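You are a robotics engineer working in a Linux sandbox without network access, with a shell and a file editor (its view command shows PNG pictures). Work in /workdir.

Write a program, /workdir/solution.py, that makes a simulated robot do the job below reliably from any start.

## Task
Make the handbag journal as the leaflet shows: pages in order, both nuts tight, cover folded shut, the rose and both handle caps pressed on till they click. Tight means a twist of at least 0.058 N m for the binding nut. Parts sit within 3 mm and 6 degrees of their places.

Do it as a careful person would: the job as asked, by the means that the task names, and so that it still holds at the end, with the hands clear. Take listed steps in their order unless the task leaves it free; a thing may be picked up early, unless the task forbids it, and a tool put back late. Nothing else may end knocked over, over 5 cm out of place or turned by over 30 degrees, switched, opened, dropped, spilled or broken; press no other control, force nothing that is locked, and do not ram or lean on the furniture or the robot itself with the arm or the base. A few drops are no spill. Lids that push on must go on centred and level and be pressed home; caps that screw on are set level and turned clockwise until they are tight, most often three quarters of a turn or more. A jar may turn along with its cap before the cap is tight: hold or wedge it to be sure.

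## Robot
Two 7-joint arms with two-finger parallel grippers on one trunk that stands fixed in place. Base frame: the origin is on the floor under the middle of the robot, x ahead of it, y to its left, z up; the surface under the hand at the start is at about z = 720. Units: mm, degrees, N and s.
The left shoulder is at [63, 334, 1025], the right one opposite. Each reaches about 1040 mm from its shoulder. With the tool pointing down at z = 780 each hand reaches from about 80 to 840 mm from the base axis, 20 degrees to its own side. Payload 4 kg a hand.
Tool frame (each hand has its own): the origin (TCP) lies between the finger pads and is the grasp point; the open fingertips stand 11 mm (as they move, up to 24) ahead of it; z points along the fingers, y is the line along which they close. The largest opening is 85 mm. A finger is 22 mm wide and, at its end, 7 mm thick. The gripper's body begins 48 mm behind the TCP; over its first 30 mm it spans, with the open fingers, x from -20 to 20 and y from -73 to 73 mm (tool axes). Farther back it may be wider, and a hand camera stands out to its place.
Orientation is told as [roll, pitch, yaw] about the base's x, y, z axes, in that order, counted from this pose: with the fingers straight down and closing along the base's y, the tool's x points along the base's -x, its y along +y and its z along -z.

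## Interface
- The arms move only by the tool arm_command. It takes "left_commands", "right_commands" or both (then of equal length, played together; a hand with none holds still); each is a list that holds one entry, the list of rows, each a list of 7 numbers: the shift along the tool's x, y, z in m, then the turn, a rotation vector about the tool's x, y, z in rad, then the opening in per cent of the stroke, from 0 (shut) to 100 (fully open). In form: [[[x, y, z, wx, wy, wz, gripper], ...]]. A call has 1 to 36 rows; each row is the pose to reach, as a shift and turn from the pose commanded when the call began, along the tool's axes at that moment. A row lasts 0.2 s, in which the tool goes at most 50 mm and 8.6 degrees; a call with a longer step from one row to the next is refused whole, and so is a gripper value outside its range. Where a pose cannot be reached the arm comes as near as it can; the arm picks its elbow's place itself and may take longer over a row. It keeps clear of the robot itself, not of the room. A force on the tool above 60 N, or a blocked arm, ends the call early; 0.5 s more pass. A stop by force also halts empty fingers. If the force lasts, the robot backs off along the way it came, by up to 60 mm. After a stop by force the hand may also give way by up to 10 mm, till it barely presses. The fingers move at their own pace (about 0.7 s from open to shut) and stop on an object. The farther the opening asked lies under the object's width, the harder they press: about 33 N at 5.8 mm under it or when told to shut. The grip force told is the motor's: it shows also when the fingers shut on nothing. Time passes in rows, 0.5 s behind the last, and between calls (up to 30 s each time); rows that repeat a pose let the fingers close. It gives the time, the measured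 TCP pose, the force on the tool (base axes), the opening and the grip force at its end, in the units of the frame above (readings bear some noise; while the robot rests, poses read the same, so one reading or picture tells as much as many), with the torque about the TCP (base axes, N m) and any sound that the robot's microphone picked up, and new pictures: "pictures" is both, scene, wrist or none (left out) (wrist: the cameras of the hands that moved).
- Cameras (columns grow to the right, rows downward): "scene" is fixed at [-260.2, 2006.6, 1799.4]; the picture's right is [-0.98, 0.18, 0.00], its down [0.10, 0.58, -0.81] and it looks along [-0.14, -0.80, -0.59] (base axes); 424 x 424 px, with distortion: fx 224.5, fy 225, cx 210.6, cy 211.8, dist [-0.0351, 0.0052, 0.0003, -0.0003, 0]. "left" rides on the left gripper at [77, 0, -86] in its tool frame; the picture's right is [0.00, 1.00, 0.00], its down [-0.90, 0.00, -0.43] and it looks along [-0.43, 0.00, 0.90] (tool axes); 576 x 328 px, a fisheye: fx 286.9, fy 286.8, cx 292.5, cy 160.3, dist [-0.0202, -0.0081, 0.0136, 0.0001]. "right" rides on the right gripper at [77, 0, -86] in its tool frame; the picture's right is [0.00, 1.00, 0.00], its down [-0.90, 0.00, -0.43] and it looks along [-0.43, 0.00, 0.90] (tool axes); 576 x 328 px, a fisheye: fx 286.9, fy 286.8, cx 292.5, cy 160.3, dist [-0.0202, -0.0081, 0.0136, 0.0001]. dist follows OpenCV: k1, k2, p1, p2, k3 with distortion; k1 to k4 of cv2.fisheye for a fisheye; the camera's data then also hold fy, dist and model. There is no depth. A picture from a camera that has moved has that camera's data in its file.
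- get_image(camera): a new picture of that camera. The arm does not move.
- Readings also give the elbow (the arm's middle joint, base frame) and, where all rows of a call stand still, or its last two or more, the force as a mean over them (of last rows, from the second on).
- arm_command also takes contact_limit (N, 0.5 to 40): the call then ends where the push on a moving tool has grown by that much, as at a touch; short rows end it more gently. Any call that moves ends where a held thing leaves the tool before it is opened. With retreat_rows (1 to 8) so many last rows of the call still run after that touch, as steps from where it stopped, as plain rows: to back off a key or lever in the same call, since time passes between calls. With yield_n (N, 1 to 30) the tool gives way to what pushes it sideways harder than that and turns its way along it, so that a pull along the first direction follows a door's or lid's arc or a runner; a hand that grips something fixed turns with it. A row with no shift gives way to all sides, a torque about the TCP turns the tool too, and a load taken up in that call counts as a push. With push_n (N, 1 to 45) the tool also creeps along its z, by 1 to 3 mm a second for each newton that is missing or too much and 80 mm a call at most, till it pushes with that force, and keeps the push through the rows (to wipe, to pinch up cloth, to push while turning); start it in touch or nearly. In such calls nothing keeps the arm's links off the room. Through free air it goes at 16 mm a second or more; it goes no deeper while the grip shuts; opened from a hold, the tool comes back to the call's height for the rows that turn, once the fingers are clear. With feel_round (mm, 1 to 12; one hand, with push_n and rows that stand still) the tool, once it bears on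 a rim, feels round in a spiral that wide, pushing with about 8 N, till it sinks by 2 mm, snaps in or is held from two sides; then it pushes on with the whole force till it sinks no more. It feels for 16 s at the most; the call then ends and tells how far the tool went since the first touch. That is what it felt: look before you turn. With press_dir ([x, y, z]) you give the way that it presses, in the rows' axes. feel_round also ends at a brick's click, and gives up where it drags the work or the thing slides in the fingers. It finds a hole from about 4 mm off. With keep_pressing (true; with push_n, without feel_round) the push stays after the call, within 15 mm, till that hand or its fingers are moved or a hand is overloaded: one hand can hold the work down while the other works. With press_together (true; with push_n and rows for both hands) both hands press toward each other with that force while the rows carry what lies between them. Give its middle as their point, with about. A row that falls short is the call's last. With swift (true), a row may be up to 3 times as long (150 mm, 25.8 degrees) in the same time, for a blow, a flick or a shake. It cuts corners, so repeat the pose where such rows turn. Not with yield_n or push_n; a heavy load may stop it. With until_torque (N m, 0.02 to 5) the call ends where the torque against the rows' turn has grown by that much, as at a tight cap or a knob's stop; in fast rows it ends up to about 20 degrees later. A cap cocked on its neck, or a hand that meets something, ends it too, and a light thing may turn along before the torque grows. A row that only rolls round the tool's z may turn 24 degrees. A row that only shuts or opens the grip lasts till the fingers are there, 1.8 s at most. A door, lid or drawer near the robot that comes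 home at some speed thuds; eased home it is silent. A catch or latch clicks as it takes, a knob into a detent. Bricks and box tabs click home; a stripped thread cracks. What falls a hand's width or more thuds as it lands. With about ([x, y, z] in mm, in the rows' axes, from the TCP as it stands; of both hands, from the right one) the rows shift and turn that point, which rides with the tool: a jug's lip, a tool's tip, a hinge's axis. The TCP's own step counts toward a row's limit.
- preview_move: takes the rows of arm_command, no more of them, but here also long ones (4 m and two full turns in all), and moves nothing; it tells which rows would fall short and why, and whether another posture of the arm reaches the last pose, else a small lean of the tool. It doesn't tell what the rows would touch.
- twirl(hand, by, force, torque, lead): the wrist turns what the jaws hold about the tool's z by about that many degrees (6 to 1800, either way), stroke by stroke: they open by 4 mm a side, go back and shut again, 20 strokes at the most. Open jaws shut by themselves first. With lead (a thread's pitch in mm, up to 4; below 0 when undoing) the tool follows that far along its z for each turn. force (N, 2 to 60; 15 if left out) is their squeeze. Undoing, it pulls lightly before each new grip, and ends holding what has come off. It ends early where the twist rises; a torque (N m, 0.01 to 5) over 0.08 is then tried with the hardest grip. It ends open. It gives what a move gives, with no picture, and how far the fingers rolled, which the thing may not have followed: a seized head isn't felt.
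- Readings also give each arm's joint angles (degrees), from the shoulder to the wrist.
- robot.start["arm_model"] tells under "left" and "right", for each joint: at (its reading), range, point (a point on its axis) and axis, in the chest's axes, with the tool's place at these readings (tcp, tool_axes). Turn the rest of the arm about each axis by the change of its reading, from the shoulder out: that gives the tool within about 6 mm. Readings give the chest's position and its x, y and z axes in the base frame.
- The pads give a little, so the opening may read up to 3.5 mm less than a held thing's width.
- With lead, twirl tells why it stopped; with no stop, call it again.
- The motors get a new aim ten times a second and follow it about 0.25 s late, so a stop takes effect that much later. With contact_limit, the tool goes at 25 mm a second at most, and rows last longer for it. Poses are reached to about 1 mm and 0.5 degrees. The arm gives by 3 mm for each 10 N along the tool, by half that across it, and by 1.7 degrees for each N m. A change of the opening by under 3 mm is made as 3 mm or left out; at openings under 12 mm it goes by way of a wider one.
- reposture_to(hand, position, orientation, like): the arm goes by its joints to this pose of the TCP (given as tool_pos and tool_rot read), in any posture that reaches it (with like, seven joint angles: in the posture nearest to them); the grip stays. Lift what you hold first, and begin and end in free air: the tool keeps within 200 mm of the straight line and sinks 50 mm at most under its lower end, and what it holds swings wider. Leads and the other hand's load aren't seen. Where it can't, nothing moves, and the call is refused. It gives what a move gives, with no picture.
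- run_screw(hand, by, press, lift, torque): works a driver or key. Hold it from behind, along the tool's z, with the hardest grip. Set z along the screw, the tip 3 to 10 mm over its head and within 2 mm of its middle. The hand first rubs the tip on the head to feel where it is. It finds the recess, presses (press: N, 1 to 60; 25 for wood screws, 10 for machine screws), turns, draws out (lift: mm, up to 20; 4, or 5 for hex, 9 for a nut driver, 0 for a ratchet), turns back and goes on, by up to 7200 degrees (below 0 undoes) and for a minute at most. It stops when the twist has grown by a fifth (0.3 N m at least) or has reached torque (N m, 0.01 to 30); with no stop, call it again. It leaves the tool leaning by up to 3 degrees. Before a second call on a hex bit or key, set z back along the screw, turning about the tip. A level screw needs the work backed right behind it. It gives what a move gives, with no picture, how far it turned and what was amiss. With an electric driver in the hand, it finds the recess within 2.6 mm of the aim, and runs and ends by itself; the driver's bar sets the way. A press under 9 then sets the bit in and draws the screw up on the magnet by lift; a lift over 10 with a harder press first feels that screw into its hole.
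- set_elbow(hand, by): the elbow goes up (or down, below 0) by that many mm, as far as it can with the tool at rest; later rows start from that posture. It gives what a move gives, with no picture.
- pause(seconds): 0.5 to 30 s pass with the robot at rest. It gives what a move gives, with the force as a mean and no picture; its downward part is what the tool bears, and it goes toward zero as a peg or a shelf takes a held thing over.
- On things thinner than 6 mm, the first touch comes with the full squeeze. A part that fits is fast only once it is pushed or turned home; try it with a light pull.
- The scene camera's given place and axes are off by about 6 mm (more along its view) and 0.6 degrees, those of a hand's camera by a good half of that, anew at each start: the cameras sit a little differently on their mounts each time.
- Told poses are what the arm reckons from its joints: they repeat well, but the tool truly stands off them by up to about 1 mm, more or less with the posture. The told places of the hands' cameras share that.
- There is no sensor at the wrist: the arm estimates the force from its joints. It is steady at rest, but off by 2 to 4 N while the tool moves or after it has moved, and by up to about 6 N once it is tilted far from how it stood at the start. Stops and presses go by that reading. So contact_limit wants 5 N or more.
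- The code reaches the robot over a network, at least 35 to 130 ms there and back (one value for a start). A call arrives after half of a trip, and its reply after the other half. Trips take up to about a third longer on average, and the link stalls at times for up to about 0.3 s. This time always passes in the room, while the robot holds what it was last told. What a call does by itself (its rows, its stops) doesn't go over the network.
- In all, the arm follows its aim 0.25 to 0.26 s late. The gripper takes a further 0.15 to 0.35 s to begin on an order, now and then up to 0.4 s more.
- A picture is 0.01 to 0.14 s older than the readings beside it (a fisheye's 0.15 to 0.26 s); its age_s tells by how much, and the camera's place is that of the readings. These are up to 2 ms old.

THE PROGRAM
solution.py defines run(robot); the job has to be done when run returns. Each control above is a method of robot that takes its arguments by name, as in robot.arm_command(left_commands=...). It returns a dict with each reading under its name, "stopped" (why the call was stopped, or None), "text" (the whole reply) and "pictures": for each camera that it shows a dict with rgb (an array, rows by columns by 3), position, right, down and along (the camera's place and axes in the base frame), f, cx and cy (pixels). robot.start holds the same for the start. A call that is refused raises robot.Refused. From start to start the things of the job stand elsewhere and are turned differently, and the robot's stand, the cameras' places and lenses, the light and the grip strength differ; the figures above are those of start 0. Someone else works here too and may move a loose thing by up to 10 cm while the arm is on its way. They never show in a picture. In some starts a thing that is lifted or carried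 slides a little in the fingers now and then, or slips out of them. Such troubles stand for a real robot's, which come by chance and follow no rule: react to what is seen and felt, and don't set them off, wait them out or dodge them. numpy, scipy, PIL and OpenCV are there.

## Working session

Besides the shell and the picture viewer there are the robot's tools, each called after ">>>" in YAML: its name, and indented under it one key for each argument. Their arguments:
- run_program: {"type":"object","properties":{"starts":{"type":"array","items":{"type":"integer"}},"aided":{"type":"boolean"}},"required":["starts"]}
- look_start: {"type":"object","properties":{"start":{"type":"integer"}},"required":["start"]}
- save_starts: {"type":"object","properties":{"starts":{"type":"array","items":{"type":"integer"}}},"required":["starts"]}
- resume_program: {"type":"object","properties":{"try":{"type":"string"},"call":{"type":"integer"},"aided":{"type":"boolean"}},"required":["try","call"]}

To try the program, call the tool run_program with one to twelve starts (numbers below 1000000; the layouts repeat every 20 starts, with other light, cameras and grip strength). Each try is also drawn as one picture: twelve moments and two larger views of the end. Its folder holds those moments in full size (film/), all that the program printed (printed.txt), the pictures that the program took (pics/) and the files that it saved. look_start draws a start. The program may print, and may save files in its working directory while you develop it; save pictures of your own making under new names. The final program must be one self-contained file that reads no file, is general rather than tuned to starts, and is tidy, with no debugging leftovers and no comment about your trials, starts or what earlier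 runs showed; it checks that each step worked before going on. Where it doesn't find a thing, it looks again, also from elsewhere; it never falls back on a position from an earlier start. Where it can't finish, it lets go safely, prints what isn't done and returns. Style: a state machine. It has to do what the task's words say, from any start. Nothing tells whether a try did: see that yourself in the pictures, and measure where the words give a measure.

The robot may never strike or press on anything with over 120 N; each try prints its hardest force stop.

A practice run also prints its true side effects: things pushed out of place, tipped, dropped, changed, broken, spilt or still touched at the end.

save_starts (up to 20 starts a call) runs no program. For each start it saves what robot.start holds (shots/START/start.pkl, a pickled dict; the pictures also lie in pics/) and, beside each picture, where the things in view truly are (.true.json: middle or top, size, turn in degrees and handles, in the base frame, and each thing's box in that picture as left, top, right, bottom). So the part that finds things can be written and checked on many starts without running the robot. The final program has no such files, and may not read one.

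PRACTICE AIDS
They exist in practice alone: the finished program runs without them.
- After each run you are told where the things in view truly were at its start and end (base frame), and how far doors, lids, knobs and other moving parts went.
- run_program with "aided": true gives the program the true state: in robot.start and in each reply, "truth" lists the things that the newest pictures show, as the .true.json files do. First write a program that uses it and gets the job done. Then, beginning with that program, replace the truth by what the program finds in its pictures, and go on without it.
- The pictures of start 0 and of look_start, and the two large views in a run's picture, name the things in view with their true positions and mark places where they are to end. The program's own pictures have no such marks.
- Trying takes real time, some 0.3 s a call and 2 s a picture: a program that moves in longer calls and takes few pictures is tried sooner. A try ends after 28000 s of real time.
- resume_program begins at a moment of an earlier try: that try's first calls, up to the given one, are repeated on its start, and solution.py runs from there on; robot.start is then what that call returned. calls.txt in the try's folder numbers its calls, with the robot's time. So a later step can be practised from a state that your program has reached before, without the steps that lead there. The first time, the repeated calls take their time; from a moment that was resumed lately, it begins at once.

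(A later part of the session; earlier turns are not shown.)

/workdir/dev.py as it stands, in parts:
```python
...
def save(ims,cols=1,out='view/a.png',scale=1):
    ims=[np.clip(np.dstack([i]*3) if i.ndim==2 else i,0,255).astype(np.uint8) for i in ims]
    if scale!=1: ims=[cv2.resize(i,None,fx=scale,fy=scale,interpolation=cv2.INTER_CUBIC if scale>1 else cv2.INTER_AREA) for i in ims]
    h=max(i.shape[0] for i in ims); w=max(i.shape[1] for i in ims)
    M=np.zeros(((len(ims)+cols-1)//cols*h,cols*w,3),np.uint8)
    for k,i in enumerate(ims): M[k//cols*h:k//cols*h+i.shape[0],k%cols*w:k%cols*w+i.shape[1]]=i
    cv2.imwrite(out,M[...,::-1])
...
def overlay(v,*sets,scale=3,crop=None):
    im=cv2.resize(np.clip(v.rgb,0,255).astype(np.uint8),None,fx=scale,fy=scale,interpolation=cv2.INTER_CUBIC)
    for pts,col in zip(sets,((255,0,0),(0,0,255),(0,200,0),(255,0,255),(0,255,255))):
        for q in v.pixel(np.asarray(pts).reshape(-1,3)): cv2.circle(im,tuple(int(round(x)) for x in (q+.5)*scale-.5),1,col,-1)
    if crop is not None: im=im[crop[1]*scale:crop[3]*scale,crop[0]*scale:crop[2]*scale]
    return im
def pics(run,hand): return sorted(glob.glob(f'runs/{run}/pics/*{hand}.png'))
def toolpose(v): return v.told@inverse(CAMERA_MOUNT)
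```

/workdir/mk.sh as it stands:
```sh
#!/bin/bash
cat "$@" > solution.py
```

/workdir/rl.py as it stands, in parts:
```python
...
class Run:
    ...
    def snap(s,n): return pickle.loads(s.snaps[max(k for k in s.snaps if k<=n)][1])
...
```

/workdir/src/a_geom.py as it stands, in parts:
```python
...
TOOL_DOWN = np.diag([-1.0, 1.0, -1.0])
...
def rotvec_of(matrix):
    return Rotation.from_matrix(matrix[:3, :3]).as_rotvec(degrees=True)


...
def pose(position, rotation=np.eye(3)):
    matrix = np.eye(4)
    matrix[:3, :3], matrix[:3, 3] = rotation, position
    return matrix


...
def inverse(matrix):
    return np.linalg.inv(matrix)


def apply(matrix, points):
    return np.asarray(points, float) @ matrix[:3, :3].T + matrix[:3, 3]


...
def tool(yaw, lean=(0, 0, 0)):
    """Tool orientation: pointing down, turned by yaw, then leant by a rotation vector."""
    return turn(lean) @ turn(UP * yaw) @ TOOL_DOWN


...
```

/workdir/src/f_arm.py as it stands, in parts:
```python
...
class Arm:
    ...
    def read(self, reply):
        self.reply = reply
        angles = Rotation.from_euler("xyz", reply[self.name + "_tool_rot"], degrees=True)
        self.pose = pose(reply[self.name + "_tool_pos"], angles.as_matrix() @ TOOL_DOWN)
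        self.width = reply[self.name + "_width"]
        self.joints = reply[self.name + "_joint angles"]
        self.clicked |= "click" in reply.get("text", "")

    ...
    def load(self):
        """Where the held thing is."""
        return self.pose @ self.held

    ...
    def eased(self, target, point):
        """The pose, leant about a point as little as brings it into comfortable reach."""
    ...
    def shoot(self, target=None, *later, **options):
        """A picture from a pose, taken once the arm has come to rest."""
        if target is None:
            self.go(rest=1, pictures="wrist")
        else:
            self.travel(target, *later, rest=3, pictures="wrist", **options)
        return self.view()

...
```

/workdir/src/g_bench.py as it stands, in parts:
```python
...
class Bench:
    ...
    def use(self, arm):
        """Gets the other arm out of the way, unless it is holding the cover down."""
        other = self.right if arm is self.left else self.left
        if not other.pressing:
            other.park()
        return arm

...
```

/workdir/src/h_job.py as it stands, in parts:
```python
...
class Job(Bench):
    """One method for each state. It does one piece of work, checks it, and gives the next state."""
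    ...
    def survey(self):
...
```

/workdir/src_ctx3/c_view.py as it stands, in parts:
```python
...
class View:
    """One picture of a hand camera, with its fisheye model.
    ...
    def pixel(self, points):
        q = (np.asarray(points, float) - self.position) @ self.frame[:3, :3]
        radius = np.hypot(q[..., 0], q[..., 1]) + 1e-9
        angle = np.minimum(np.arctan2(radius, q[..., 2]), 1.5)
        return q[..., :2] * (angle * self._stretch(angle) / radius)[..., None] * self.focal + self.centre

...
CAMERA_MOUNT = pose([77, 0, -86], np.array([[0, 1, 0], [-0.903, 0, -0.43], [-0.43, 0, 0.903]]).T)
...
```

```bash
cd /workdir && cat src/d_cover.py src/e1_edges.py
```

```text
# ---------------------------------------------------------------- finding the cover

def cover_print(points):
    """How red the cover's inside is at points of its frame."""
    x, y = points[..., 0], points[..., 1]
    result = np.full(x.shape, -0.3, np.float32)
    for x0, x1, (ring_x, ring_y) in PRINT_PANELS:
        i, j = np.round((x - ring_x) / PRINT_PITCH), np.round((y - ring_y) / PRINT_PITCH)
        offset = (x - ring_x - i * PRINT_PITCH) + 1j * (y - ring_y - j * PRINT_PITCH)
        radius, angle = abs(offset), np.angle(offset, deg=True)

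        def dots(count, distance, size, phase=0.0):
            return abs(radius * np.exp(1j * np.radians(wrap(angle - phase, 360 / count))) - distance) < size

        ring = (radius < 3.8) | dots(16, 13.3, 1.7)
        daisy = (radius < 6) | dots(8, 7, 2.4) | dots(8, 11.3, 1.6, 22.5)
        result[(x >= x0) & (x < x1) & np.where((i + j) % 2 == 0, ring, daisy)] = 0.7
    for eyelet in (FRONT_EYELET, FLAP_EYELET):
        result[np.hypot(x - eyelet, y) < 8.2] = 0.15
    return result


PRINT_STEP = 0.5
PRINT_GRID = plane_grid(-160, 198, -100, 100, PRINT_STEP)
PRINT = blur(cover_print(PRINT_GRID), 1.4)
PRINT_AREA = ndimage.binary_erosion(inside(COVER_OUTLINE, PRINT_GRID), iterations=2)


def pattern(red, seen):
    """The print's pattern in an image of 2 mm cells, evened out for light and shade."""
    marks = detail(red, seen, 0.6, 5)
    return marks / np.sqrt(blur(marks ** 2, 10) + 0.008 ** 2)


def spot_cover(view):
    """The cover's rough pose anywhere in a picture, and how well it matches."""
    cells = plane_grid(-190, 190, -190, 190, PRINT_STEP)
    area = inside(COVER_OUTLINE, cells[::4, ::4])
    template = pattern(blur(cover_print(cells), 3)[::4, ::4], area) / np.float32(area.sum())
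    grid, colours, seen = view.overhead(BLOCK_Z, 2.0)
    return best_match(pattern(redness(colours), seen), grid, template, np.arange(0, 360, 2.0))


def under_cover(cover, points, margin=3.0):
    outline = np.c_[COVER_OUTLINE + margin * np.sign(COVER_OUTLINE), np.zeros(len(COVER_OUTLINE))]
    return inside(apply(cover, outline)[:, :2], points)


def spot_block(view, cover):
    """The pose of the pressing block's top, x along it, from the wooden rim that shows beside the cover."""
    outside = (abs(plane_grid(-150, 150, -150, 150, 1.5)[..., :2]) - np.array(BLOCK_SIZE) / 2).max(-1)
    rim = np.float32(-outside * np.exp(-outside ** 2 / 12))
    grid, colours, seen = view.overhead(BLOCK_Z, 1.5)
    hidden = under_cover(cover, grid)
    wood = np.clip(detail(warmth(colours), seen & ~hidden, 0.5, 5) / 0.05, -1, 1)
    return best_match(wood, grid, rim / abs(rim).sum(), np.arange(78, 102.1, 0.75), 0.85 * hidden)


def print_marks(view, cover, reach, span=(-137, 175)):
    """Patches of the print that a picture shows: their places on the cover and their pixels."""
    colours, seen = view.sample(apply(cover, PRINT_GRID))
    red = blur(redness(colours), 1.0)
    half, far = 20, int(reach / PRINT_STEP)
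    places, found = [], []
    for i in range(70, red.shape[0] - 65, 24):
        for j in range(68, red.shape[1] - 65, 24):
            patch = np.s_[i - half:i + half + 1, j - half:j + half + 1]
            place = PRINT_GRID[i, j]
            if not (span[0] <= place[0] <= span[1] and PRINT_AREA[patch].all() and seen[patch].all()):
                continue
            window = red[i - half - far:i + half + far + 1, j - half - far:j + half + far + 1]
            score = cv2.matchTemplate(window, PRINT[patch], cv2.TM_CCOEFF_NORMED)
            a, b = np.unravel_index(score.argmax(), score.shape)
            if score[a, b] > 0.72 and 0 < a < 2 * far and 0 < b < 2 * far:
                shift = vec(a + vertex(*score[a - 1:a + 2, b]) - far,
                            b + vertex(*score[a, b - 1:b + 2]) - far, 0)
                places.append(place)
                found.append(place + shift * PRINT_STEP)
    if not places:
        return np.zeros((0, 3)), np.zeros((0, 2))
    return np.array(places), view.pixel(apply(cover, found))


def fit_cover(views, cover, sigma=NEAR_LEVEL, reaches=(10, 2.5)):
    """The cover's pose from its print, or None where too little of it is found near the guess."""
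    for reach in reaches:
        marks = [(view, *print_marks(view, cover, reach)) for view in views]
        if len(mark_errors(marks, cover)) < 24:
            return None
        cover = adjust(cover, lambda guess: mark_errors(marks, guess), sigma)
    good = np.linalg.norm(mark_errors(marks, cover).reshape(-1, 2), axis=1) < 1.6
    return cover if good.sum() >= 12 and good.mean() > 0.5 else None


def calibrate(views, cover, correction):
    """The camera mount's error, from pictures of the cover lying level at a known height."""
    sigma = vec(4, 4, 5, 0.6, 0.6, 0.6, 0.3, 30, 30, 30, 0.2, 0.2)
    start = cover
    x = np.concatenate([correction, np.zeros(5)])

    def cover_at(x):
        return pose(start[:3, 3] + [x[7], x[8], 0], turn([x[10], x[11], x[9]]) @ start[:3, :3])

    for reach in (12, 2.5):
        marks = [(view, *print_marks(view, cover_at(x), reach, (-100, 130))) for view in views]

        def errors(x):
            for view in views:
                view.correct(x[:7])
            return mark_errors(marks, cover_at(x))

        def residuals(x):
            e = errors(x) / 0.5
            return np.concatenate([0.3 * e / (1 + e * e / 4) ** 0.25, x / sigma])

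        if min(len(places) for _, places, _ in marks) < 10:
            return None
        x = least_squares(residuals, x, method="lm", max_nfev=400).x
        error = np.median(abs(errors(x)))
    return (x[:7], cover_at(x)) if error < 0.6 else None


# ---------------------------------------------------------------- outlines
# An outline is an array of points, each with its edge's direction, in a thing's own frame.
# A shape is a function that gives the outline as it is seen from an eye point in that frame.

def segment(a, b, step=3.0):
    points = np.linspace(a, b, max(2, int(norm(np.subtract(b, a)) / step)))
    return np.stack([points, np.tile(unit(np.subtract(b, a)), (len(points), 1))], 1)


def circle(centre, radius, count=20):
    return np.array([(centre + radius * toward(angle), toward(angle + 90))
                     for angle in np.arange(count) * 360 / count])


def rectangle(length, width, corner=5.0, step=3.0):
    x, y = length / 2, width / 2
    return np.concatenate([segment((side * x, corner - y, 0), (side * x, y - corner, 0), step) for side in (1, -1)]
                          + [segment((corner - x, side * y, 0), (x - corner, side * y, 0), step) for side in (1, -1)])


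def silhouette(points, eye, count):
    """The outline of the convex body that some points span."""
    local = (points - eye) @ turn(swing(UP, unit(points.mean(0) - eye + 1e-6)))
    image = np.float32(local[:, :2] / local[:, 2:] * 1000)
    hull = cv2.convexHull(image, returnPoints=False).ravel()
    hull = np.r_[hull, hull[0]]
    run = np.r_[0, np.cumsum(np.linalg.norm(np.diff(image[hull], axis=0), axis=1))]
    ends = [np.stack([np.interp((np.arange(count) + part) / count * run[-1], run, axis)
                      for axis in points[hull].T], 1) for part in (0.3, 0.7)]
    return np.stack([(ends[0] + ends[1]) / 2, unit(ends[1] - ends[0])], 1)


def turned_shape(profile, creases):
    """The shape of a round part from its profile (radius, height) and the creases on it.

    A crease is a circle's radius and height, then the elevations of the normals on its two sides.
    """
    body = np.concatenate([circle(UP * z, radius, 48)[:, 0] for radius, z in profile])
    rings = np.concatenate([circle(UP * z, radius) for radius, z, *_ in creases])
    slopes = np.radians(np.repeat([crease[2:] for crease in creases], 20, axis=0))[..., None]
    normals = np.cross(rings[:, 1], UP)[:, None] * np.cos(slopes) + UP * np.sin(slopes)

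    def shape(eye):
        return np.concatenate([silhouette(body, eye, 40), rings[(normals @ unit(eye) > 0.15).all(1)]])

    return shape


def outline_of(shape, placed, view):
    return shape(apply(inverse(placed), view.position))


def edge_marks(view, placed, outline, reach):
    """For the points of an outline, the nearest strong step of colour across it.

    Gives which points are in sight, which have such a step, its pixel and the pixel direction across it.
    """
    points = apply(placed, outline[:, 0])
    pixels = view.pixel(points)
    along = unit(view.pixel(points + 0.3 * outline[:, 1] @ placed[:3, :3].T) - pixels)
    across = along[:, ::-1] * [1, -1]
    reach = max(1.2, reach * view.focal[0] / norm(points.mean(0) - view.position))
    offsets = np.arange(-reach - 1.5, reach + 1.6, 0.3)
    colours, seen = view.read(pixels[:, None] + across[:, None] * offsets[:, None])
    step = np.linalg.norm(ndimage.gaussian_filter1d(colours, 2.0, axis=1, order=1), axis=2) / 0.3
    crests = step * (step == ndimage.maximum_filter1d(step, 3, axis=1))
    best = np.argmax((crests * np.exp(-(offsets / reach) ** 2))[:, 4:-4], axis=1) + 4
    rows = np.arange(len(step))
    found = pixels + across * (offsets[best] + 0.3 * vertex(*(step[rows, best + k] for k in (-1, 0, 1))))[:, None]
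    seen = seen[:, 3:-3].all(1)
    return seen, seen & (crests[rows, best] > 3), found, across


def fit_edges(views, placed, shape, sigma, reaches):
    """Fits a shape to the pictures; gives its pose and the share of its outline that meets an edge."""
    for reach in reaches:
        outlines = [outline_of(shape, placed, view) for view in views]
        marks = [edge_marks(view, placed, outline, reach) for view, outline in zip(views, outlines)]

        def errors(guess):
            return np.concatenate([((view.pixel(apply(guess, outline[:, 0])) - pixels) * across).sum(1)[valid]
                                   for view, outline, (_, valid, pixels, across) in zip(views, outlines, marks)])

        if len(errors(placed)) < 8:
            return placed, 0.0
        placed = adjust(placed, errors, sigma)
    return placed, float((abs(errors(placed)) < 1.0).sum() / sum(mark[0].sum() for mark in marks))


def edge_scores(view, guess, shape, reach, step, turns=(0.0,)):
    """How well a shape meets edges at each level shift from a guess and each turn about the upright."""
    outline = outline_of(shape, guess, view)
    centre, height = guess[:3, 3], apply(guess, outline[:, 0]).mean(0)
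    points, ahead = (view.on_plane(view.pixel(apply(guess, outline[:, 0] + k * outline[:, 1])), height) - centre
                     for k in (0, 0.3))
    across = np.degrees(np.arctan2(*(ahead - points).T[1::-1])) + 90
    far = int(reach / step)
    size = step * (np.ceil(np.linalg.norm(points[:, :2], axis=1).max() / step) + far + 1)
    colours, seen = view.sample(plane_grid(-size, size, -size, size, step) + [*centre[:2], height[2]])
    along_x, along_y = np.gradient(blur(colours, 0.8), axis=(0, 1))
    slopes = [np.linalg.norm(along_x * c + along_y * s, axis=2) for c, s, _ in map(toward, range(0, 180, 15))]
    edges = [np.where(seen, (slopes[k] - slopes[k - 6]) / (slopes[k] + slopes[k - 6] + 6), 0.1) for k in range(12)]
    scores = np.zeros((len(turns), 2 * far + 1, 2 * far + 1), np.float32)
    for score, angle in zip(scores, turns):
        cells = np.round((points @ turn(UP * angle).T + size) / step).astype(int) - far
        for (i, j, _), k in zip(cells, np.round((across + angle) / 15).astype(int) % 12):
            score += edges[k][i:i + 2 * far + 1, j:j + 2 * far + 1]
    return scores / len(points)


def shifted(guess, scores, cell, step, turns=(0.0,)):
    """The pose that a cell of edge_scores stands for."""
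    shift = (vec(cell[1], cell[2], 0) - vec(1, 1, 0) * (scores.shape[1] // 2)) * step
    return pose(guess[:3, 3] + shift, turn(UP * turns[cell[0]]) @ guess[:3, :3])


def locate(views, guess, shape, reach, step=0.5, turns=(0.0,)):
    """The pose near a guess at which a shape meets edges best, and its score."""
    scores = np.mean([edge_scores(view, guess, shape, reach, step, turns) for view in views], 0)
    return shifted(guess, scores, np.unravel_index(scores.argmax(), scores.shape), step, turns), float(scores.max())


# ---------------------------------------------------------------- finding the pages

PAGE_EDGE = rectangle(PAGE_WIDTH, PAGE_LENGTH)
PAGE_RINGS = np.concatenate([circle(hole, PAGE_HOLE_RADIUS) for hole in PAGE_HOLES])
PAGE_OUTLINE = np.concatenate([PAGE_EDGE, PAGE_RINGS])


def fit_page(view, page, sigma=ON_LEVEL, reach=6.0):
    """A page's pose near a guess, or None."""
    page, _ = locate([view], page, lambda eye: PAGE_OUTLINE, reach, 0.5, np.arange(-reach, reach + 0.1, 0.75))
    page, met = fit_edges([view], page, lambda eye: PAGE_OUTLINE, sigma, (1.2, 0.8, 0.8))
    return page if met > 0.55 else None


def spot_pages(view):
    """What looks like a page anywhere in a picture: (quality, pose, colour of the binding strip) for each."""
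    turns, centre = np.arange(0, 180, 3.0), flat((*view.position[:2], PAGE_Z))
    scores = edge_scores(view, centre, lambda eye: PAGE_EDGE, view.position[2] - PAGE_Z, 2.0, turns)
    pages = []
    for i, j in peaks(scores.max(0), 5, 0.3)[:25]:
        guess = shifted(centre, scores, (scores[:, i, j].argmax(), i, j), 2.0, turns)
        guess, met = fit_edges([view], guess, lambda eye: PAGE_EDGE, (30, 30, 8, 0, 0, 30), (2.5, 1.5, 1.0))
        ends = locate([view], guess, lambda eye: PAGE_EDGE[abs(PAGE_EDGE[:, 1, 0]) > 0.5], 1.0, 1.0)[1]
        for page in (guess, guess @ flat((0, 0, 0), 180)):
            holes = locate([view], page, lambda eye: PAGE_RINGS, 1.5)[1]
            colours, seen = view.sample(apply(page, plane_grid(13, 24, -26, 26, 1)))
            if min(holes, ends, met) > 0.42 and seen.all():
                pages.append((holes + ends + met, page, colours.mean((0, 1))))
    return pages


def distinct(finds, spacing):
    """The best of (quality, pose, ...) finds that lie closer together than a spacing."""
    kept = []
    for find in sorted(finds, key=lambda find: -find[0]):
        if all(norm((find[1] - other[1])[:2, 3]) > spacing for other in kept):
            kept.append(find)
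    return kept


def name_pages(finds, names):
    """Gives each name the page whose colour suits it."""
    chromas = np.array([colour / colour.sum() for _, _, colour in finds])
    wanted = np.array([np.divide(PAGE_COLOURS[name], sum(PAGE_COLOURS[name])) for name in names])
    rows, columns = linear_sum_assignment(((wanted[:, None] - chromas) ** 2).sum(2))
    return {names[row]: finds[column][1] for row, column in zip(rows, columns)}
```

```bash
cd /workdir && cat src/e2_parts.py src/e3_handle.py; cat rl.py dev.py; cat x1.py; nproc
```

```text
# ---------------------------------------------------------------- finding nuts, rose and caps

def ring_mask(inner, outer, sector=None):
    """Weights for the mean over a ring of 1 mm cells, or over a sixth of it."""
    cells = plane_grid(-22, 22, -22, 22, 1)
    radius = np.linalg.norm(cells, axis=2)
    mask = np.clip(outer + 0.5 - radius, 0, 1) * np.clip(radius - inner + 0.5, 0, 1)
    if sector is not None:
        mask *= np.degrees(np.arctan2(cells[..., 1], cells[..., 0])) % 360 // 60 == sector
    return mask / mask.sum()


def standout(image, core, inner, outer, spared=0):
    """How far a disc rises over the sectors of a ring round it, but for the highest few."""
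    around = np.sort([correlate(image, ring_mask(inner, outer, k)) for k in range(6)], 0)
    return correlate(image, ring_mask(-1, core)) - around[-1 - spared]


def nut_clue(colours):
    body = correlate(colours, ring_mask(3.5, 6.5))
    grey = np.ptp(body, axis=2) < 0.3 * (body.max(2) + 20)
    return standout(-np.log(colours.sum(2) + 30), 1.6, 4, 6) * grey


def rose_clue(colours):
    pink = colours @ np.float32([1, -1.5, 0.5]) / (colours.sum(2) + 60)
    return 10 * standout(pink, 11, 17, 21, 1) * (correlate(warmth(colours), ring_mask(-1, 11)) < 0.22)


def cap_clue(colours):
    return 3 * standout((colours[..., 1] - colours[..., 2]) / (colours[..., 1:].sum(2) + 30), 5, 10, 14, 1)


class Kind:
    """A kind of round part. Its frame: origin in the middle of its foot, z along its axis."""

    def __init__(self, name, profile, creases, clue, clearance, squeeze):
        self.name, self.profile, self.clue = name, np.array(profile, float), clue
        self.clearance, self.squeeze = clearance, squeeze
        self.radius, self.height = self.profile.max(0)
        self.shape = turned_shape(profile, creases)

    def middle(self, part):
        return apply(part, UP * self.height / 2)

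    def lowest(self, part):
        """The height of the part's lowest point."""
        tilt = np.radians(tilt_of(part))
        return part[2, 3] + (self.profile @ (-np.sin(tilt), np.cos(tilt))).min()

    def hold(self, pitch, offset):
        """The tool's pose in the part's frame: pitched about the closing line, and offset from the axis."""
        tip = vec(offset, 0, self.clearance + 11 * np.sin(np.radians(abs(pitch))))
        return pose(tip, tool(0, (0, pitch, 0))) @ pose(-UP * finger_reach(2 * self.radius))


NUT = Kind("nut", [(6.2, 0), (7, 0.8), (7, 7.2), (6.2, 8)], [(2.5, 8, 90, 90), (2.5, 0, -90, -90)], nut_clue,
           clearance=1.5, squeeze=11)
ROSE = Kind("rose", [(11.9, 0), (11.9, 10.2), (11.2, 11)], [(1.6, 11, 90, 90), (2.5, 0, -90, -90)], rose_clue,
            clearance=2.5, squeeze=0)
CAP = Kind("cap", [(6.5, 0), (6.5, 10.2), (4.8, 11.1), (2.5, 11.8), (0.5, 12)],
           [(6.5, 10.2, 0, 60), (6.5, 0, 0, -90), (2.5, 0, -90, -90)], cap_clue, clearance=3.0, squeeze=0)

STANCES = ([(0, 0), (180, 0)] + [(90, direction) for direction in range(0, 360, 15)]
           + [(tilt, direction) for tilt in (22, 42) for direction in range(0, 360, 30)])


def spot_parts(view, kind):
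    """Places in a picture that may hold a part of a kind: (quality, pose) for each."""
    grid, colours, seen = view.overhead(BOARD_Z + 6, 1.0, 1.2)
    clue = kind.clue(colours) * ndimage.binary_erosion(seen, iterations=8)
    return [(clue[cell], pose(grid[cell])) for cell in peaks(clue, 8, 0.15)[:30]]


def fit_part(views, kind, point):
    """A part's pose near a point of the first picture, however it lies, and how well it matches."""
    pixel = views[0].pixel(point)

    def match(stance, middle, reach):
        return locate(views, pose(middle, turn(toward(stance[1] + 90) * stance[0])) @ pose(-UP * kind.height / 2),
                      kind.shape, reach)

    def best(fits):
        return max(fits, key=lambda fit: fit[1] + 0.06 * (tilt_of(fit[0]) < 1))

    part, _ = best(match((0, 0), views[0].on_plane(pixel, UP * z), 6) for z in np.arange(724, 770, 2.0))
    part, _ = best(match(stance, kind.middle(part) + UP * rise, 3) for stance in STANCES for rise in (-2, 0, 2))
    if kind is NUT and tilt_of(part) > 90:
        part = part @ pose(UP * kind.height, turn((180, 0, 0)))
    sigma = (5, 5, 3, 0, 0, 0) if tilt_of(part) < 1 else (5, 5, 3, 5, 5, 5)
    part, _ = fit_edges(views, part, kind.shape, sigma, (1.2, 0.8))
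    return part, locate(views, part, kind.shape, 0.5)[1]


def height_on_post(view, kind, post, heights):
    """The height over a post's base at which a picture shows a part's foot, or None if the part is not there."""
    scores = [locate([view], pose(post + UP * z), kind.shape, 0.5)[1] for z in heights]
    return heights[np.argmax(scores)] if max(scores) > 0.3 else None


def clutter(view, z):
    """Where a level plane shows edges, or is out of sight: its points, and a value from 0 to 1 for each."""
    grid, colours, seen = view.overhead(z, 1.0, 0.8)
    slopes = np.linalg.norm(np.gradient(blur(np.log(colours + 20), 1.5), axis=(0, 1)), axis=(0, 3))
    return grid, np.where(seen, np.clip(slopes / 0.08 - 0.4, 0, 1), 0.3)

# ---------------------------------------------------------------- finding the handle and the folded bag

def bead_at(run):
    """A bead's centre and the way along the string, at a distance from the handle's apex."""
    angle = np.clip(np.degrees(run / HANDLE_RADIUS), -90, 90)
    along = toward(90 - angle)
    return (vec(-HANDLE_LEG, 0, 0) + HANDLE_RADIUS * toward(180 - angle)
            + along * (run - np.radians(angle) * HANDLE_RADIUS), along)


BEADS = np.array([bead_at(BEAD_PITCH * (k + 0.5)) for k in range(-14, 14)])
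BLUE_BEADS = BEADS[abs(np.arange(-14, 14) + 0.5) % 3 == 0.5, 0]
HANDLE_MIDDLE = vec(-45, 0, 0)
EYELET_RINGS = np.concatenate([circle(vec(0, side * HANDLE_RADIUS, EYELET_THICK / 2), radius)
                               for side in (1, -1) for radius in (3.0, 7.8)])


def handle_shape(eye):
    sight = unit(BEADS[:, 0] - eye)
    across = unit(np.cross(sight, BEADS[:, 1]))
    along = np.cross(across, sight)
    rims = [np.stack([BEADS[:, 0] + BEAD_RADIUS * (c * across + s * along), c * along - s * across], 1)
            for c, s, _ in map(toward, (-40, 0, 40, 140, 180, 220))]
    return np.concatenate([EYELET_RINGS, *rims])


def spot_handle(view, hidden):
    """The handle's rough pose anywhere in a picture, by its blue beads, and how well it matches."""
    cells = plane_grid(-90, 90, -90, 90, 1.5) + HANDLE_MIDDLE
    beads = np.exp(-(np.linalg.norm(cells[:, :, None] - BLUE_BEADS, axis=3).min(2) / 3.5) ** 2)
    grid, colours, seen = view.overhead(BLOCK_Z + 2, 1.5)
    blue = np.minimum(standout(-warmth(colours), 1.7, 4.5, 7, 1) / 0.05, 1) * (seen & ~hidden(grid))
    middle, score = best_match(np.maximum(blue, 0), grid, beads / beads.sum(), np.arange(0, 360, 2.0))
    return middle @ pose(-HANDLE_MIDDLE), score


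def bead_marks(view, handle):
    """The blue beads that a picture shows near their expected places, and their pixels."""
    places, found = [], []
    for bead in BLUE_BEADS[abs(BLUE_BEADS[:, 1]) > BEAD_PITCH]:
        grid = apply(handle, bead) + plane_grid(-18, 18, -18, 18, 1)
        colours, seen = view.sample(grid)
        blue = np.pad(standout(-warmth(colours), 3, 7, 10, 1)[9:-9, 9:-9], 9)
        cell = np.unravel_index(blue.argmax(), blue.shape)
        if blue[cell] > 0.015 and seen[12:-12, 12:-12].all():
            places.append(bead)
            found.append(grid[cell])
    return np.reshape(places, (-1, 3)), view.pixel(np.reshape(found, (-1, 3)))


def fit_handle(views, handle, sigma=ANY_WAY):
    """The handle's pose near a guess, or None."""
    for _ in range(2):
        marks = [(view, *bead_marks(view, handle)) for view in views]
        if sum(len(places) for _, places, _ in marks) < 4:
            return None
        handle = adjust(handle, lambda guess: 0.5 * mark_errors(marks, guess), sigma)
    handle, met = fit_edges(views, handle, handle_shape, sigma, (2, 1.5, 1, 0.8))
    return handle if met > 0.7 else None


EAR_EDGES = np.concatenate([segment((*a, 0) * vec(1, side, 1), (*b, 0) * vec(1, side, 1), 1.0) for side in (1, -1)
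                            for a, b in (((-20.3, 66.3), (-23.2, 75.5)), ((-25, 76.5), (-42, 76.5)),
                                         ((-43.6, 75.5), (-44.7, 64.3)))])
PIN_SHAPE = turned_shape([(2.5, 6), (2.5, PIN_HEIGHT - 2.5), (1.4, PIN_HEIGHT)], [(1.4, PIN_HEIGHT, 90, 90)])


def bag_shape(eye):
    """What shows of the back panel once the cover is folded: its two ears and their pins."""
    return np.concatenate([EAR_EDGES] + [PIN_SHAPE(eye - pin)[::2] + [pin, 0 * UP] for pin in EAR_PINS])


def fit_bag(view, bag, reach=8.0):
    """The folded bag's pose near a guess, or None."""
    bag, _ = locate([view], bag, bag_shape, reach, 0.5, np.arange(-reach / 2, reach / 2 + 0.1, 0.4))
    bag, met = fit_edges([view], bag, bag_shape, ON_LEVEL, (1.0, 0.7))
    return bag if met > 0.5 else None

from dev import *
import pickle
class Run:
    def __init__(s,name):
        s.dir=f'runs/{name}'; d=pickle.load(open(s.dir+'/snaps.pkl','rb')); s.snaps=d['snaps']; s.pics={}
        fs=sorted((f for f in glob.glob(s.dir+'/pics/*t.png') if not f.split('/')[-1].startswith('000')),key=lambda f:int(f.split('/')[-1].split('_')[0])); k=0
        for n,h,c,w,*pos in d['pics']:
            while pos and norm(np.subtract(json.load(open(fs[k][:-4]+'.json'))['position'],pos[0]))>0.01: k+=1
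            s.pics[n]=(fs[k],c,w); k+=1
    def __call__(s,n): return load(*s.pics[n])
    def snap(s,n): return pickle.loads(s.snaps[max(k for k in s.snaps if k<=n)][1])
def crop(v,point,*sets,r=40,scale=5):
    c=v.pixel(point).round().astype(int); c=np.clip(c,[r,r],[576-r,328-r])
    return overlay(v,*sets,scale=scale,crop=(c[0]-r,c[1]-r,c[0]+r,c[1]+r))
def ol(v,shape,p): return apply(p,outline_of(shape,p,v)[:,0])
import glob,json,time,sys
exec(''.join(open(f).read() for f in sorted(glob.glob('/workdir/src/[a-e]*.py'))))
np.set_printoptions(suppress=True,linewidth=200,precision=2)
def load(f,corr=np.zeros(7),width=85.):
    d=json.load(open(f[:-4]+'.json')); d['rgb']=cv2.imread(f)[...,::-1].copy(); return View(d,corr,width)
def save(ims,cols=1,out='view/a.png',scale=1):
    ims=[np.clip(np.dstack([i]*3) if i.ndim==2 else i,0,255).astype(np.uint8) for i in ims]
    if scale!=1: ims=[cv2.resize(i,None,fx=scale,fy=scale,interpolation=cv2.INTER_CUBIC if scale>1 else cv2.INTER_AREA) for i in ims]
    h=max(i.shape[0] for i in ims); w=max(i.shape[1] for i in ims)
    M=np.zeros(((len(ims)+cols-1)//cols*h,cols*w,3),np.uint8)
    for k,i in enumerate(ims): M[k//cols*h:k//cols*h+i.shape[0],k%cols*w:k%cols*w+i.shape[1]]=i
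    cv2.imwrite(out,M[...,::-1])
def P(m): return None if m is None else (m[:3,3].round(2).tolist(),round(yaw_of(m),2),round(tilt_of(m),2))
def overlay(v,*sets,scale=3,crop=None):
    im=cv2.resize(np.clip(v.rgb,0,255).astype(np.uint8),None,fx=scale,fy=scale,interpolation=cv2.INTER_CUBIC)
    for pts,col in zip(sets,((255,0,0),(0,0,255),(0,200,0),(255,0,255),(0,255,255))):
        for q in v.pixel(np.asarray(pts).reshape(-1,3)): cv2.circle(im,tuple(int(round(x)) for x in (q+.5)*scale-.5),1,col,-1)
    if crop is not None: im=im[crop[1]*scale:crop[3]*scale,crop[0]*scale:crop[2]*scale]
    return im
def pics(run,hand): return sorted(glob.glob(f'runs/{run}/pics/*{hand}.png'))
def toolpose(v): return v.told@inverse(CAMERA_MOUNT)
def run(robot):
    a=Arm(robot,'left'); Arm(robot,'right').park()
    for p in ((340,334,790),(520,60,800)):
        T=pose(p,tool(-165)); a.travel(T,opening=0,rest=3,pictures='wrist'); print('arr',a.pose[:3,3]-T[:3,3])
        for ax in (2,0):
            out=[]
            for d in (0.3,0.6,0.9,1.2,1.5,1.2,0.9,0.6,0.3,0,-0.3,-2,0):
                a.go(moved(T,np.eye(3)[ax]*d),rest=1); out.append((d,*[round(float(x),1) for x in a.pose[:3,3]-T[:3,3]]))
            print(ax,' '.join(str(o).replace(' ','') for o in out))
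        out=[]
        for k in range(5):
            a.go(raised(T,12),step=12); a.go(T,step=(2,4,12,1,2)[k],rest=(1,1,1,1,6)[k]); out.append((a.pose[:3,3]-T[:3,3]).round(1).tolist())
        print('down',out)
    for kw,sh in (({'about':[0,1.3,0]},0),({},0.0005)):
        try:
            r=robot.arm_command(left_commands=[[[0,sh*k,0,0,0,0.4*k,0] for k in (1,2,3)]],**kw); print(r['left_tool_pos'],r['left_tool_rot'],r['time_s'])
        except robot.Refused as e: print('refused',e)
2
```

```bash
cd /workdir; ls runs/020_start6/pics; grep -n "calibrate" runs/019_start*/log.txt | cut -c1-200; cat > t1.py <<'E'
from rl import *
R=Run('019_start6'); corr=R.snap(999)['left']['correction']; print(corr)
ims=[]
for f in pics('020_start6','left')[1:]:
    v=load(f,corr,0.); T=toolpose(v)
    g=np.stack(np.meshgrid([11.],np.arange(-16,16.01,0.1),np.arange(-20,30.01,0.1),indexing='ij'),-1)[0]
    px=v.pixel(apply(T,g)); c,_=v.read(px); ims+= [c.transpose(1,0,2)[::-1], overlay(v,scale=2,crop=(220,80,370,328))]
save(ims,4)
E
python t1.py
```

```text
000_left.json
000_left.png
000_right.json
000_right.png
000_scene.json
000_scene.png
004_left.json
004_left.png
050_left.json
050_left.png
runs/019_start16/log.txt:12:[16 56s]    calibrate -> [[-0.38, 3.24, -1.29, -0.22, 0.13, -0.01, -0.07], ([602.2, 44.3, 733.3], 91.9, 0.0)]
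runs/019_start16/log.txt:14:[29 86s]    calibrate -> [[-3.59, -0.04, 1.17, -0.1, 0.04, -0.49, 0.13], ([601.8, 44.9, 734.8], 92.0, 0.0)]
runs/019_start18/log.txt:25:[43 102s]    calibrate -> [[3.49, -0.94, 4.04, -0.08, -0.04, -0.06, 0.09], ([644.3, 5.0, 734.5], 89.7, 0.1)]
runs/019_start18/log.txt:27:[56 132s]    calibrate -> [[-1.99, -2.32, -7.96, -0.08, -0.06, 0.32, -0.02], ([645.4, 3.5, 735.0], 89.5, 0.1)]
runs/019_start6/log.txt:12:[15 45s]    calibrate -> [[-0.87, 0.64, -4.59, -0.23, 0.54, -0.08, 0.07], ([512.1, 46.9, 734.7], 90.0, 0.1)]
runs/019_start6/log.txt:14:[28 74s]    calibrate -> [[0.73, 0.07, 2.71, 0.03, -0.42, -0.04, -0.02], ([512.5, 48.3, 734.7], 89.9, 0.2)]
[ 0.73  0.07  2.71  0.03 -0.42 -0.04 -0.02]
```

View /workdir/view/a.png

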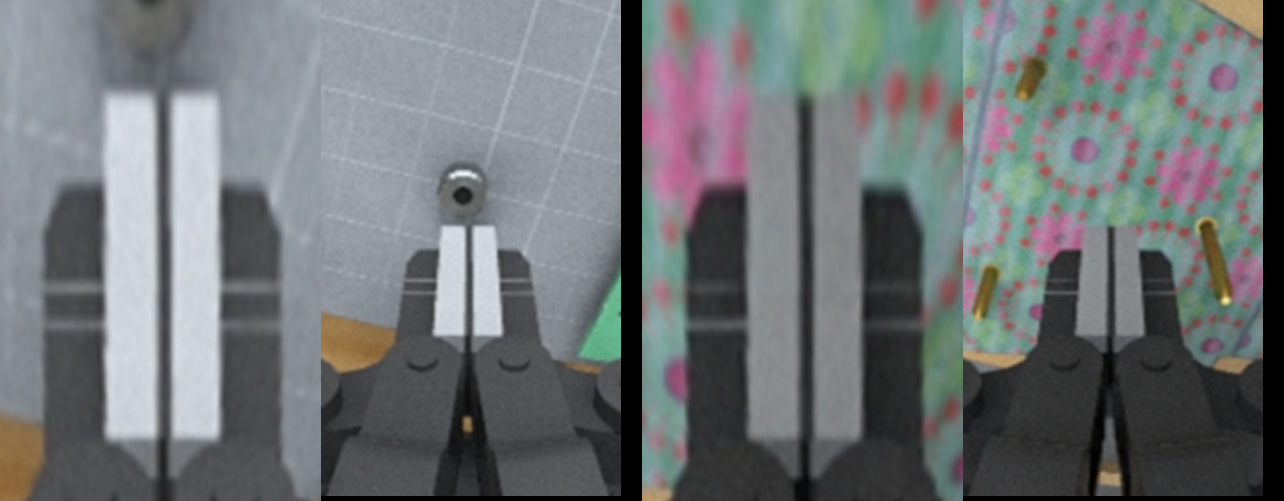

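```bash
cd /workdir && cat runs/020_start6/pics/004_left.json; echo; head -c 1500 runs/020_start6/printed.txt; head -8 runs/020_start6/calls.txt | cut -c1-300; cat > t1.py <<'E'
from rl import *
import pickle
for s in range(20):
    st=pickle.load(open(f'shots/{s}/start.pkl','rb'))
    out=[]
    for h in('left','right'):
        T=pose(st[h+'_tool_pos'],Rotation.from_euler('xyz',st[h+'_tool_rot'],degrees=True).as_matrix()@TOOL_DOWN)
        v=View(st['pictures'][h]); M=inverse(T)@v.told
        out.append((M[:3,3].round(1),rotvec_of(inverse(CAMERA_MOUNT)@M).round(1)))
    print(s,out)
E
python t1.py
```

```text
{"position": [414.5, 353.2, 875.8], "right": [0.2611, -0.9654, -0.0002], "down": [-0.8734, -0.2364, 0.4257], "along": [-0.4111, -0.1109, -0.9049], "f": 286.9, "cx": 292.5, "cy": 160.3, "fy": 286.8, "dist": [-0.0202, -0.0081, 0.0136, 0.0001], "model": "fisheye", "age_s": 0.228}
arr [ 0.1  0.  -0.2]
2 (0.3,0.2,0.0,-0.2) (0.6,0.2,0.0,-0.1) (0.9,-0.1,0.1,1.3) (1.2,-0.2,0.1,1.2) (1.5,-0.2,0.1,1.3) (1.2,-0.1,0.1,1.3) (0.9,-0.2,0.1,1.3) (0.6,-0.1,0.1,1.3) (0.3,0.0,0.0,0.1) (0,0.2,0.0,0.2) (-0.3,0.1,0.0,0.2) (-2,0.0,0.1,-2.1) (0,0.2,0.0,0.1)
0 (0.3,0.0,0.0,-0.1) (0.6,0.1,0.0,0.0) (0.9,1.4,0.4,0.0) (1.2,1.4,0.3,0.0) (1.5,1.4,0.3,0.0) (1.2,1.4,0.3,0.0) (0.9,1.4,0.3,0.0) (0.6,1.4,0.3,0.0) (0.3,0.7,0.1,0.0) (0,0.6,0.1,-0.2) (-0.3,0.6,0.1,-0.1) (-2,-1.6,-0.3,-0.3) (0,-0.2,0.1,-0.2)
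down [[-0.2, -0.1, -0.5], [-0.2, 0.3, -0.3], [0.2, -0.2, -0.1], [0.2, 0.1, 0.2], [0.2, 0.0, 0.1]]
arr [ 0.1 -0.3 -0.1]
2 (0.3,0.1,-0.3,0.1) (0.6,0.5,-0.2,1.0) (0.9,0.4,-0.2,1.0) (1.2,0.4,-0.2,1.0) (1.5,0.4,-0.2,1.0) (1.2,0.4,-0.1,1.0) (0.9,0.4,-0.2,1.0) (0.6,0.4,-0.2,1.0) (0.3,0.4,-0.2,-0.1) (0,0.5,-0.3,0.0) (-0.3,0.5,-0.3,0.0) (-2,0.5,-0.3,-2.1) (0,0.5,-0.4,0.0)
0 (0.3,0.5,-0.3,-0.2) (0.6,0.5,-0.3,-0.1) (0.9,2.0,0.0,-0.1) (1.2,1.9,0.0,0.0) (1.5,1.9,-0.1,0.0) (1.2,1.9,-0.1,0.0) (0.9,1.9,-0.1,0.0) (0.6,1.1,0.2,0.1) (0.3,1.1,0.0,0.2) (0,1.0,0.0,0.2) (-0.3,0.1,0.5,0.2) (-2,-1.4,0.0,0.2) (0,0.2,0.5,0.1)
down [[0.4, 0.3, 0.2], [0.3, 0.2, -0.1], [0.5, 0.3, -0.1], [0.3, 0.3, -0.1], [0.5, 0.1, -0.1]]
[521.6, 59.6, 800.7] [-0.3, 0.1, 126.2] 96.7
[520.6, 59.3, 799.8] [-0.1, -0.1, 57.6] 98.4
1 3.5 s arm_command
2 8.5 s arm_command
3 10.1 s arm_command
4 11.1 s arm_command
5 12.1 s arm_command
6 13.1 s arm_command
7 14.1 s arm_command
8 15.1 s arm_command
0 [(array([ 76. ,  -0.6, -84.9]), array([0.1, 0.1, 0. ])), (array([ 75.2,  -1.7, -85.1]), array([ 0.1,  0. , -0.1]))]
1 [(array([ 78.3,   0.2, -84.9]), array([-0. ,  0.1,  0. ])), (array([ 78.6,   1.9, -84.7]), array([-0.1,  0. ,  0.1]))]
2 [(array([ 77.6,   0.3, -85.7]), array([-0. , -0. , -0.1])), (array([ 78.1,   1.2, -85.4]), array([-0.,  0., -0.]))]
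3 [(array([ 76. ,  -0.7, -85.1]), array([ 0. , -0.1, -0.1])), (array([ 77.2,  -2.2, -85. ]), array([-0.1, -0. , -0. ]))]
4 [(array([ 77.9,  -0.4, -85.1]), array([-0.1, -0.1, -0. ])), (array([ 78.9,   0.7, -85.1]), array([-0.1, -0.1,  0. ]))]
5 [(array([ 77.2,  -1. , -84.9]), array([-0.,  0.,  0.])), (array([ 78.7,  -1.8, -84.9]), array([0. , 0.1, 0. ]))]
6 [(array([ 75.9,  -1. , -85.2]), array([ 0. ,  0.1, -0.1])), (array([ 76.5,  -2.1, -85.2]), array([ 0.1,  0.1, -0.1]))]
7 [(array([ 76.3,  -1.1, -85.5]), array([-0. ,  0. , -0.1])), (array([ 77.1,  -2.1, -85. ]), array([-0.1,  0. , -0. ]))]
8 [(array([ 75.6,   0.3, -85.4]), array([ 0., -0., -0.])), (array([ 74.8,  -0.8, -85.1]), array([ 0.1, -0. , -0. ]))]
9 [(array([ 76.9,   1.1, -85.2]), array([-0.1,  0. ,  0.1])), (array([ 76.1,   1.5, -85.5]), array([-0.,  0.,  0.]))]
10 [(array([ 76. ,   0.4, -85.4]), array([0., 0., 0.])), (array([ 74.9,   0. , -85. ]), array([ 0. , -0. ,  0.1]))]
11 [(array([ 77.6,   0.6, -85.4]), array([-0., -0.,  0.])), (array([ 76.5,   1.7, -85.3]), array([-0., -0.,  0.]))]
12 [(array([ 76.3,  -0.4, -85.5]), array([-0.1,  0. , -0. ])), (array([ 76. ,  -1.1, -85.8]), array([-0.1,  0.1, -0.1]))]
13 [(array([ 77.4,   0.3, -85.6]), array([-0.1, -0. , -0. ])), (array([ 77.7,   1.4, -85.4]), array([-0.1, -0.1,  0. ]))]
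14 [(array([ 78.3,   0.6, -84.5]), array([-0.1,  0. , -0.1])), (array([ 77.1,   2. , -85.1]), array([-0. , -0. , -0.1]))]
15 [(array([ 76.2,   0.8, -85.5]), array([-0., -0.,  0.])), (array([ 74.8,   0.6, -85.3]), array([ 0., -0.,  0.]))]
16 [(array([ 76.3,   0.8, -85.1]), array([-0., -0., -0.])), (array([ 75. ,   0.7, -85.4]), array([-0.1,  0. ,  0. ]))]
17 [(array([ 77.6,   0. , -85.2]), array([-0. , -0. ,  0.1])), (array([ 78.1,   1. , -85.3]), array([-0.1, -0. ,  0. ]))]
18 [(array([ 78.1,  -0.2, -85. ]), array([-0.1,  0.1,  0. ])), (array([ 78.9,   0.4, -85.1]), array([-0. ,  0.1,  0. ]))]
19 [(array([ 77. ,  -1.2, -84.8]), array([-0., -0., -0.])), (array([ 78.5,  -1.9, -85. ]), array([-0.1, -0. , -0. ]))]
```

```bash
cd /workdir && cat > x2.py <<'E'

import pickle
def run(robot):
    job=Job(robot); job.survey(); out=[]
    c=apply(job.cover,(10,0,0))
    for arm in (job.right,job.left):
        job.use(arm)
        for shift,yaw in (((0,0,170),-90),((0,70,85),-90),((0,-70,85),-120),((0,0,85),-180),((0,0,85),-260),((-30,30,75),-240),((0,0,85),-300),((0,0,85),-60),((-60,0,85),-180),((0,90,85),-180),((0,-70,85),-180),((0,0,130),-180)):
            arm.shoot(arm.eased(pose(c+shift,tool(yaw)),c),opening=0)
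            out.append((arm.name,arm.pose,arm.joints,arm.reply['pictures'][arm.name],arm.reply['chest position'],arm.reply['chest axes']))
    pickle.dump((job.cover,out,{k:v for k,v in robot.start.items() if k!='pictures'}),open('cal.pkl','wb'))
E
./mk.sh src/[a-z]*.py x2.py
```

```text
(no output)
```

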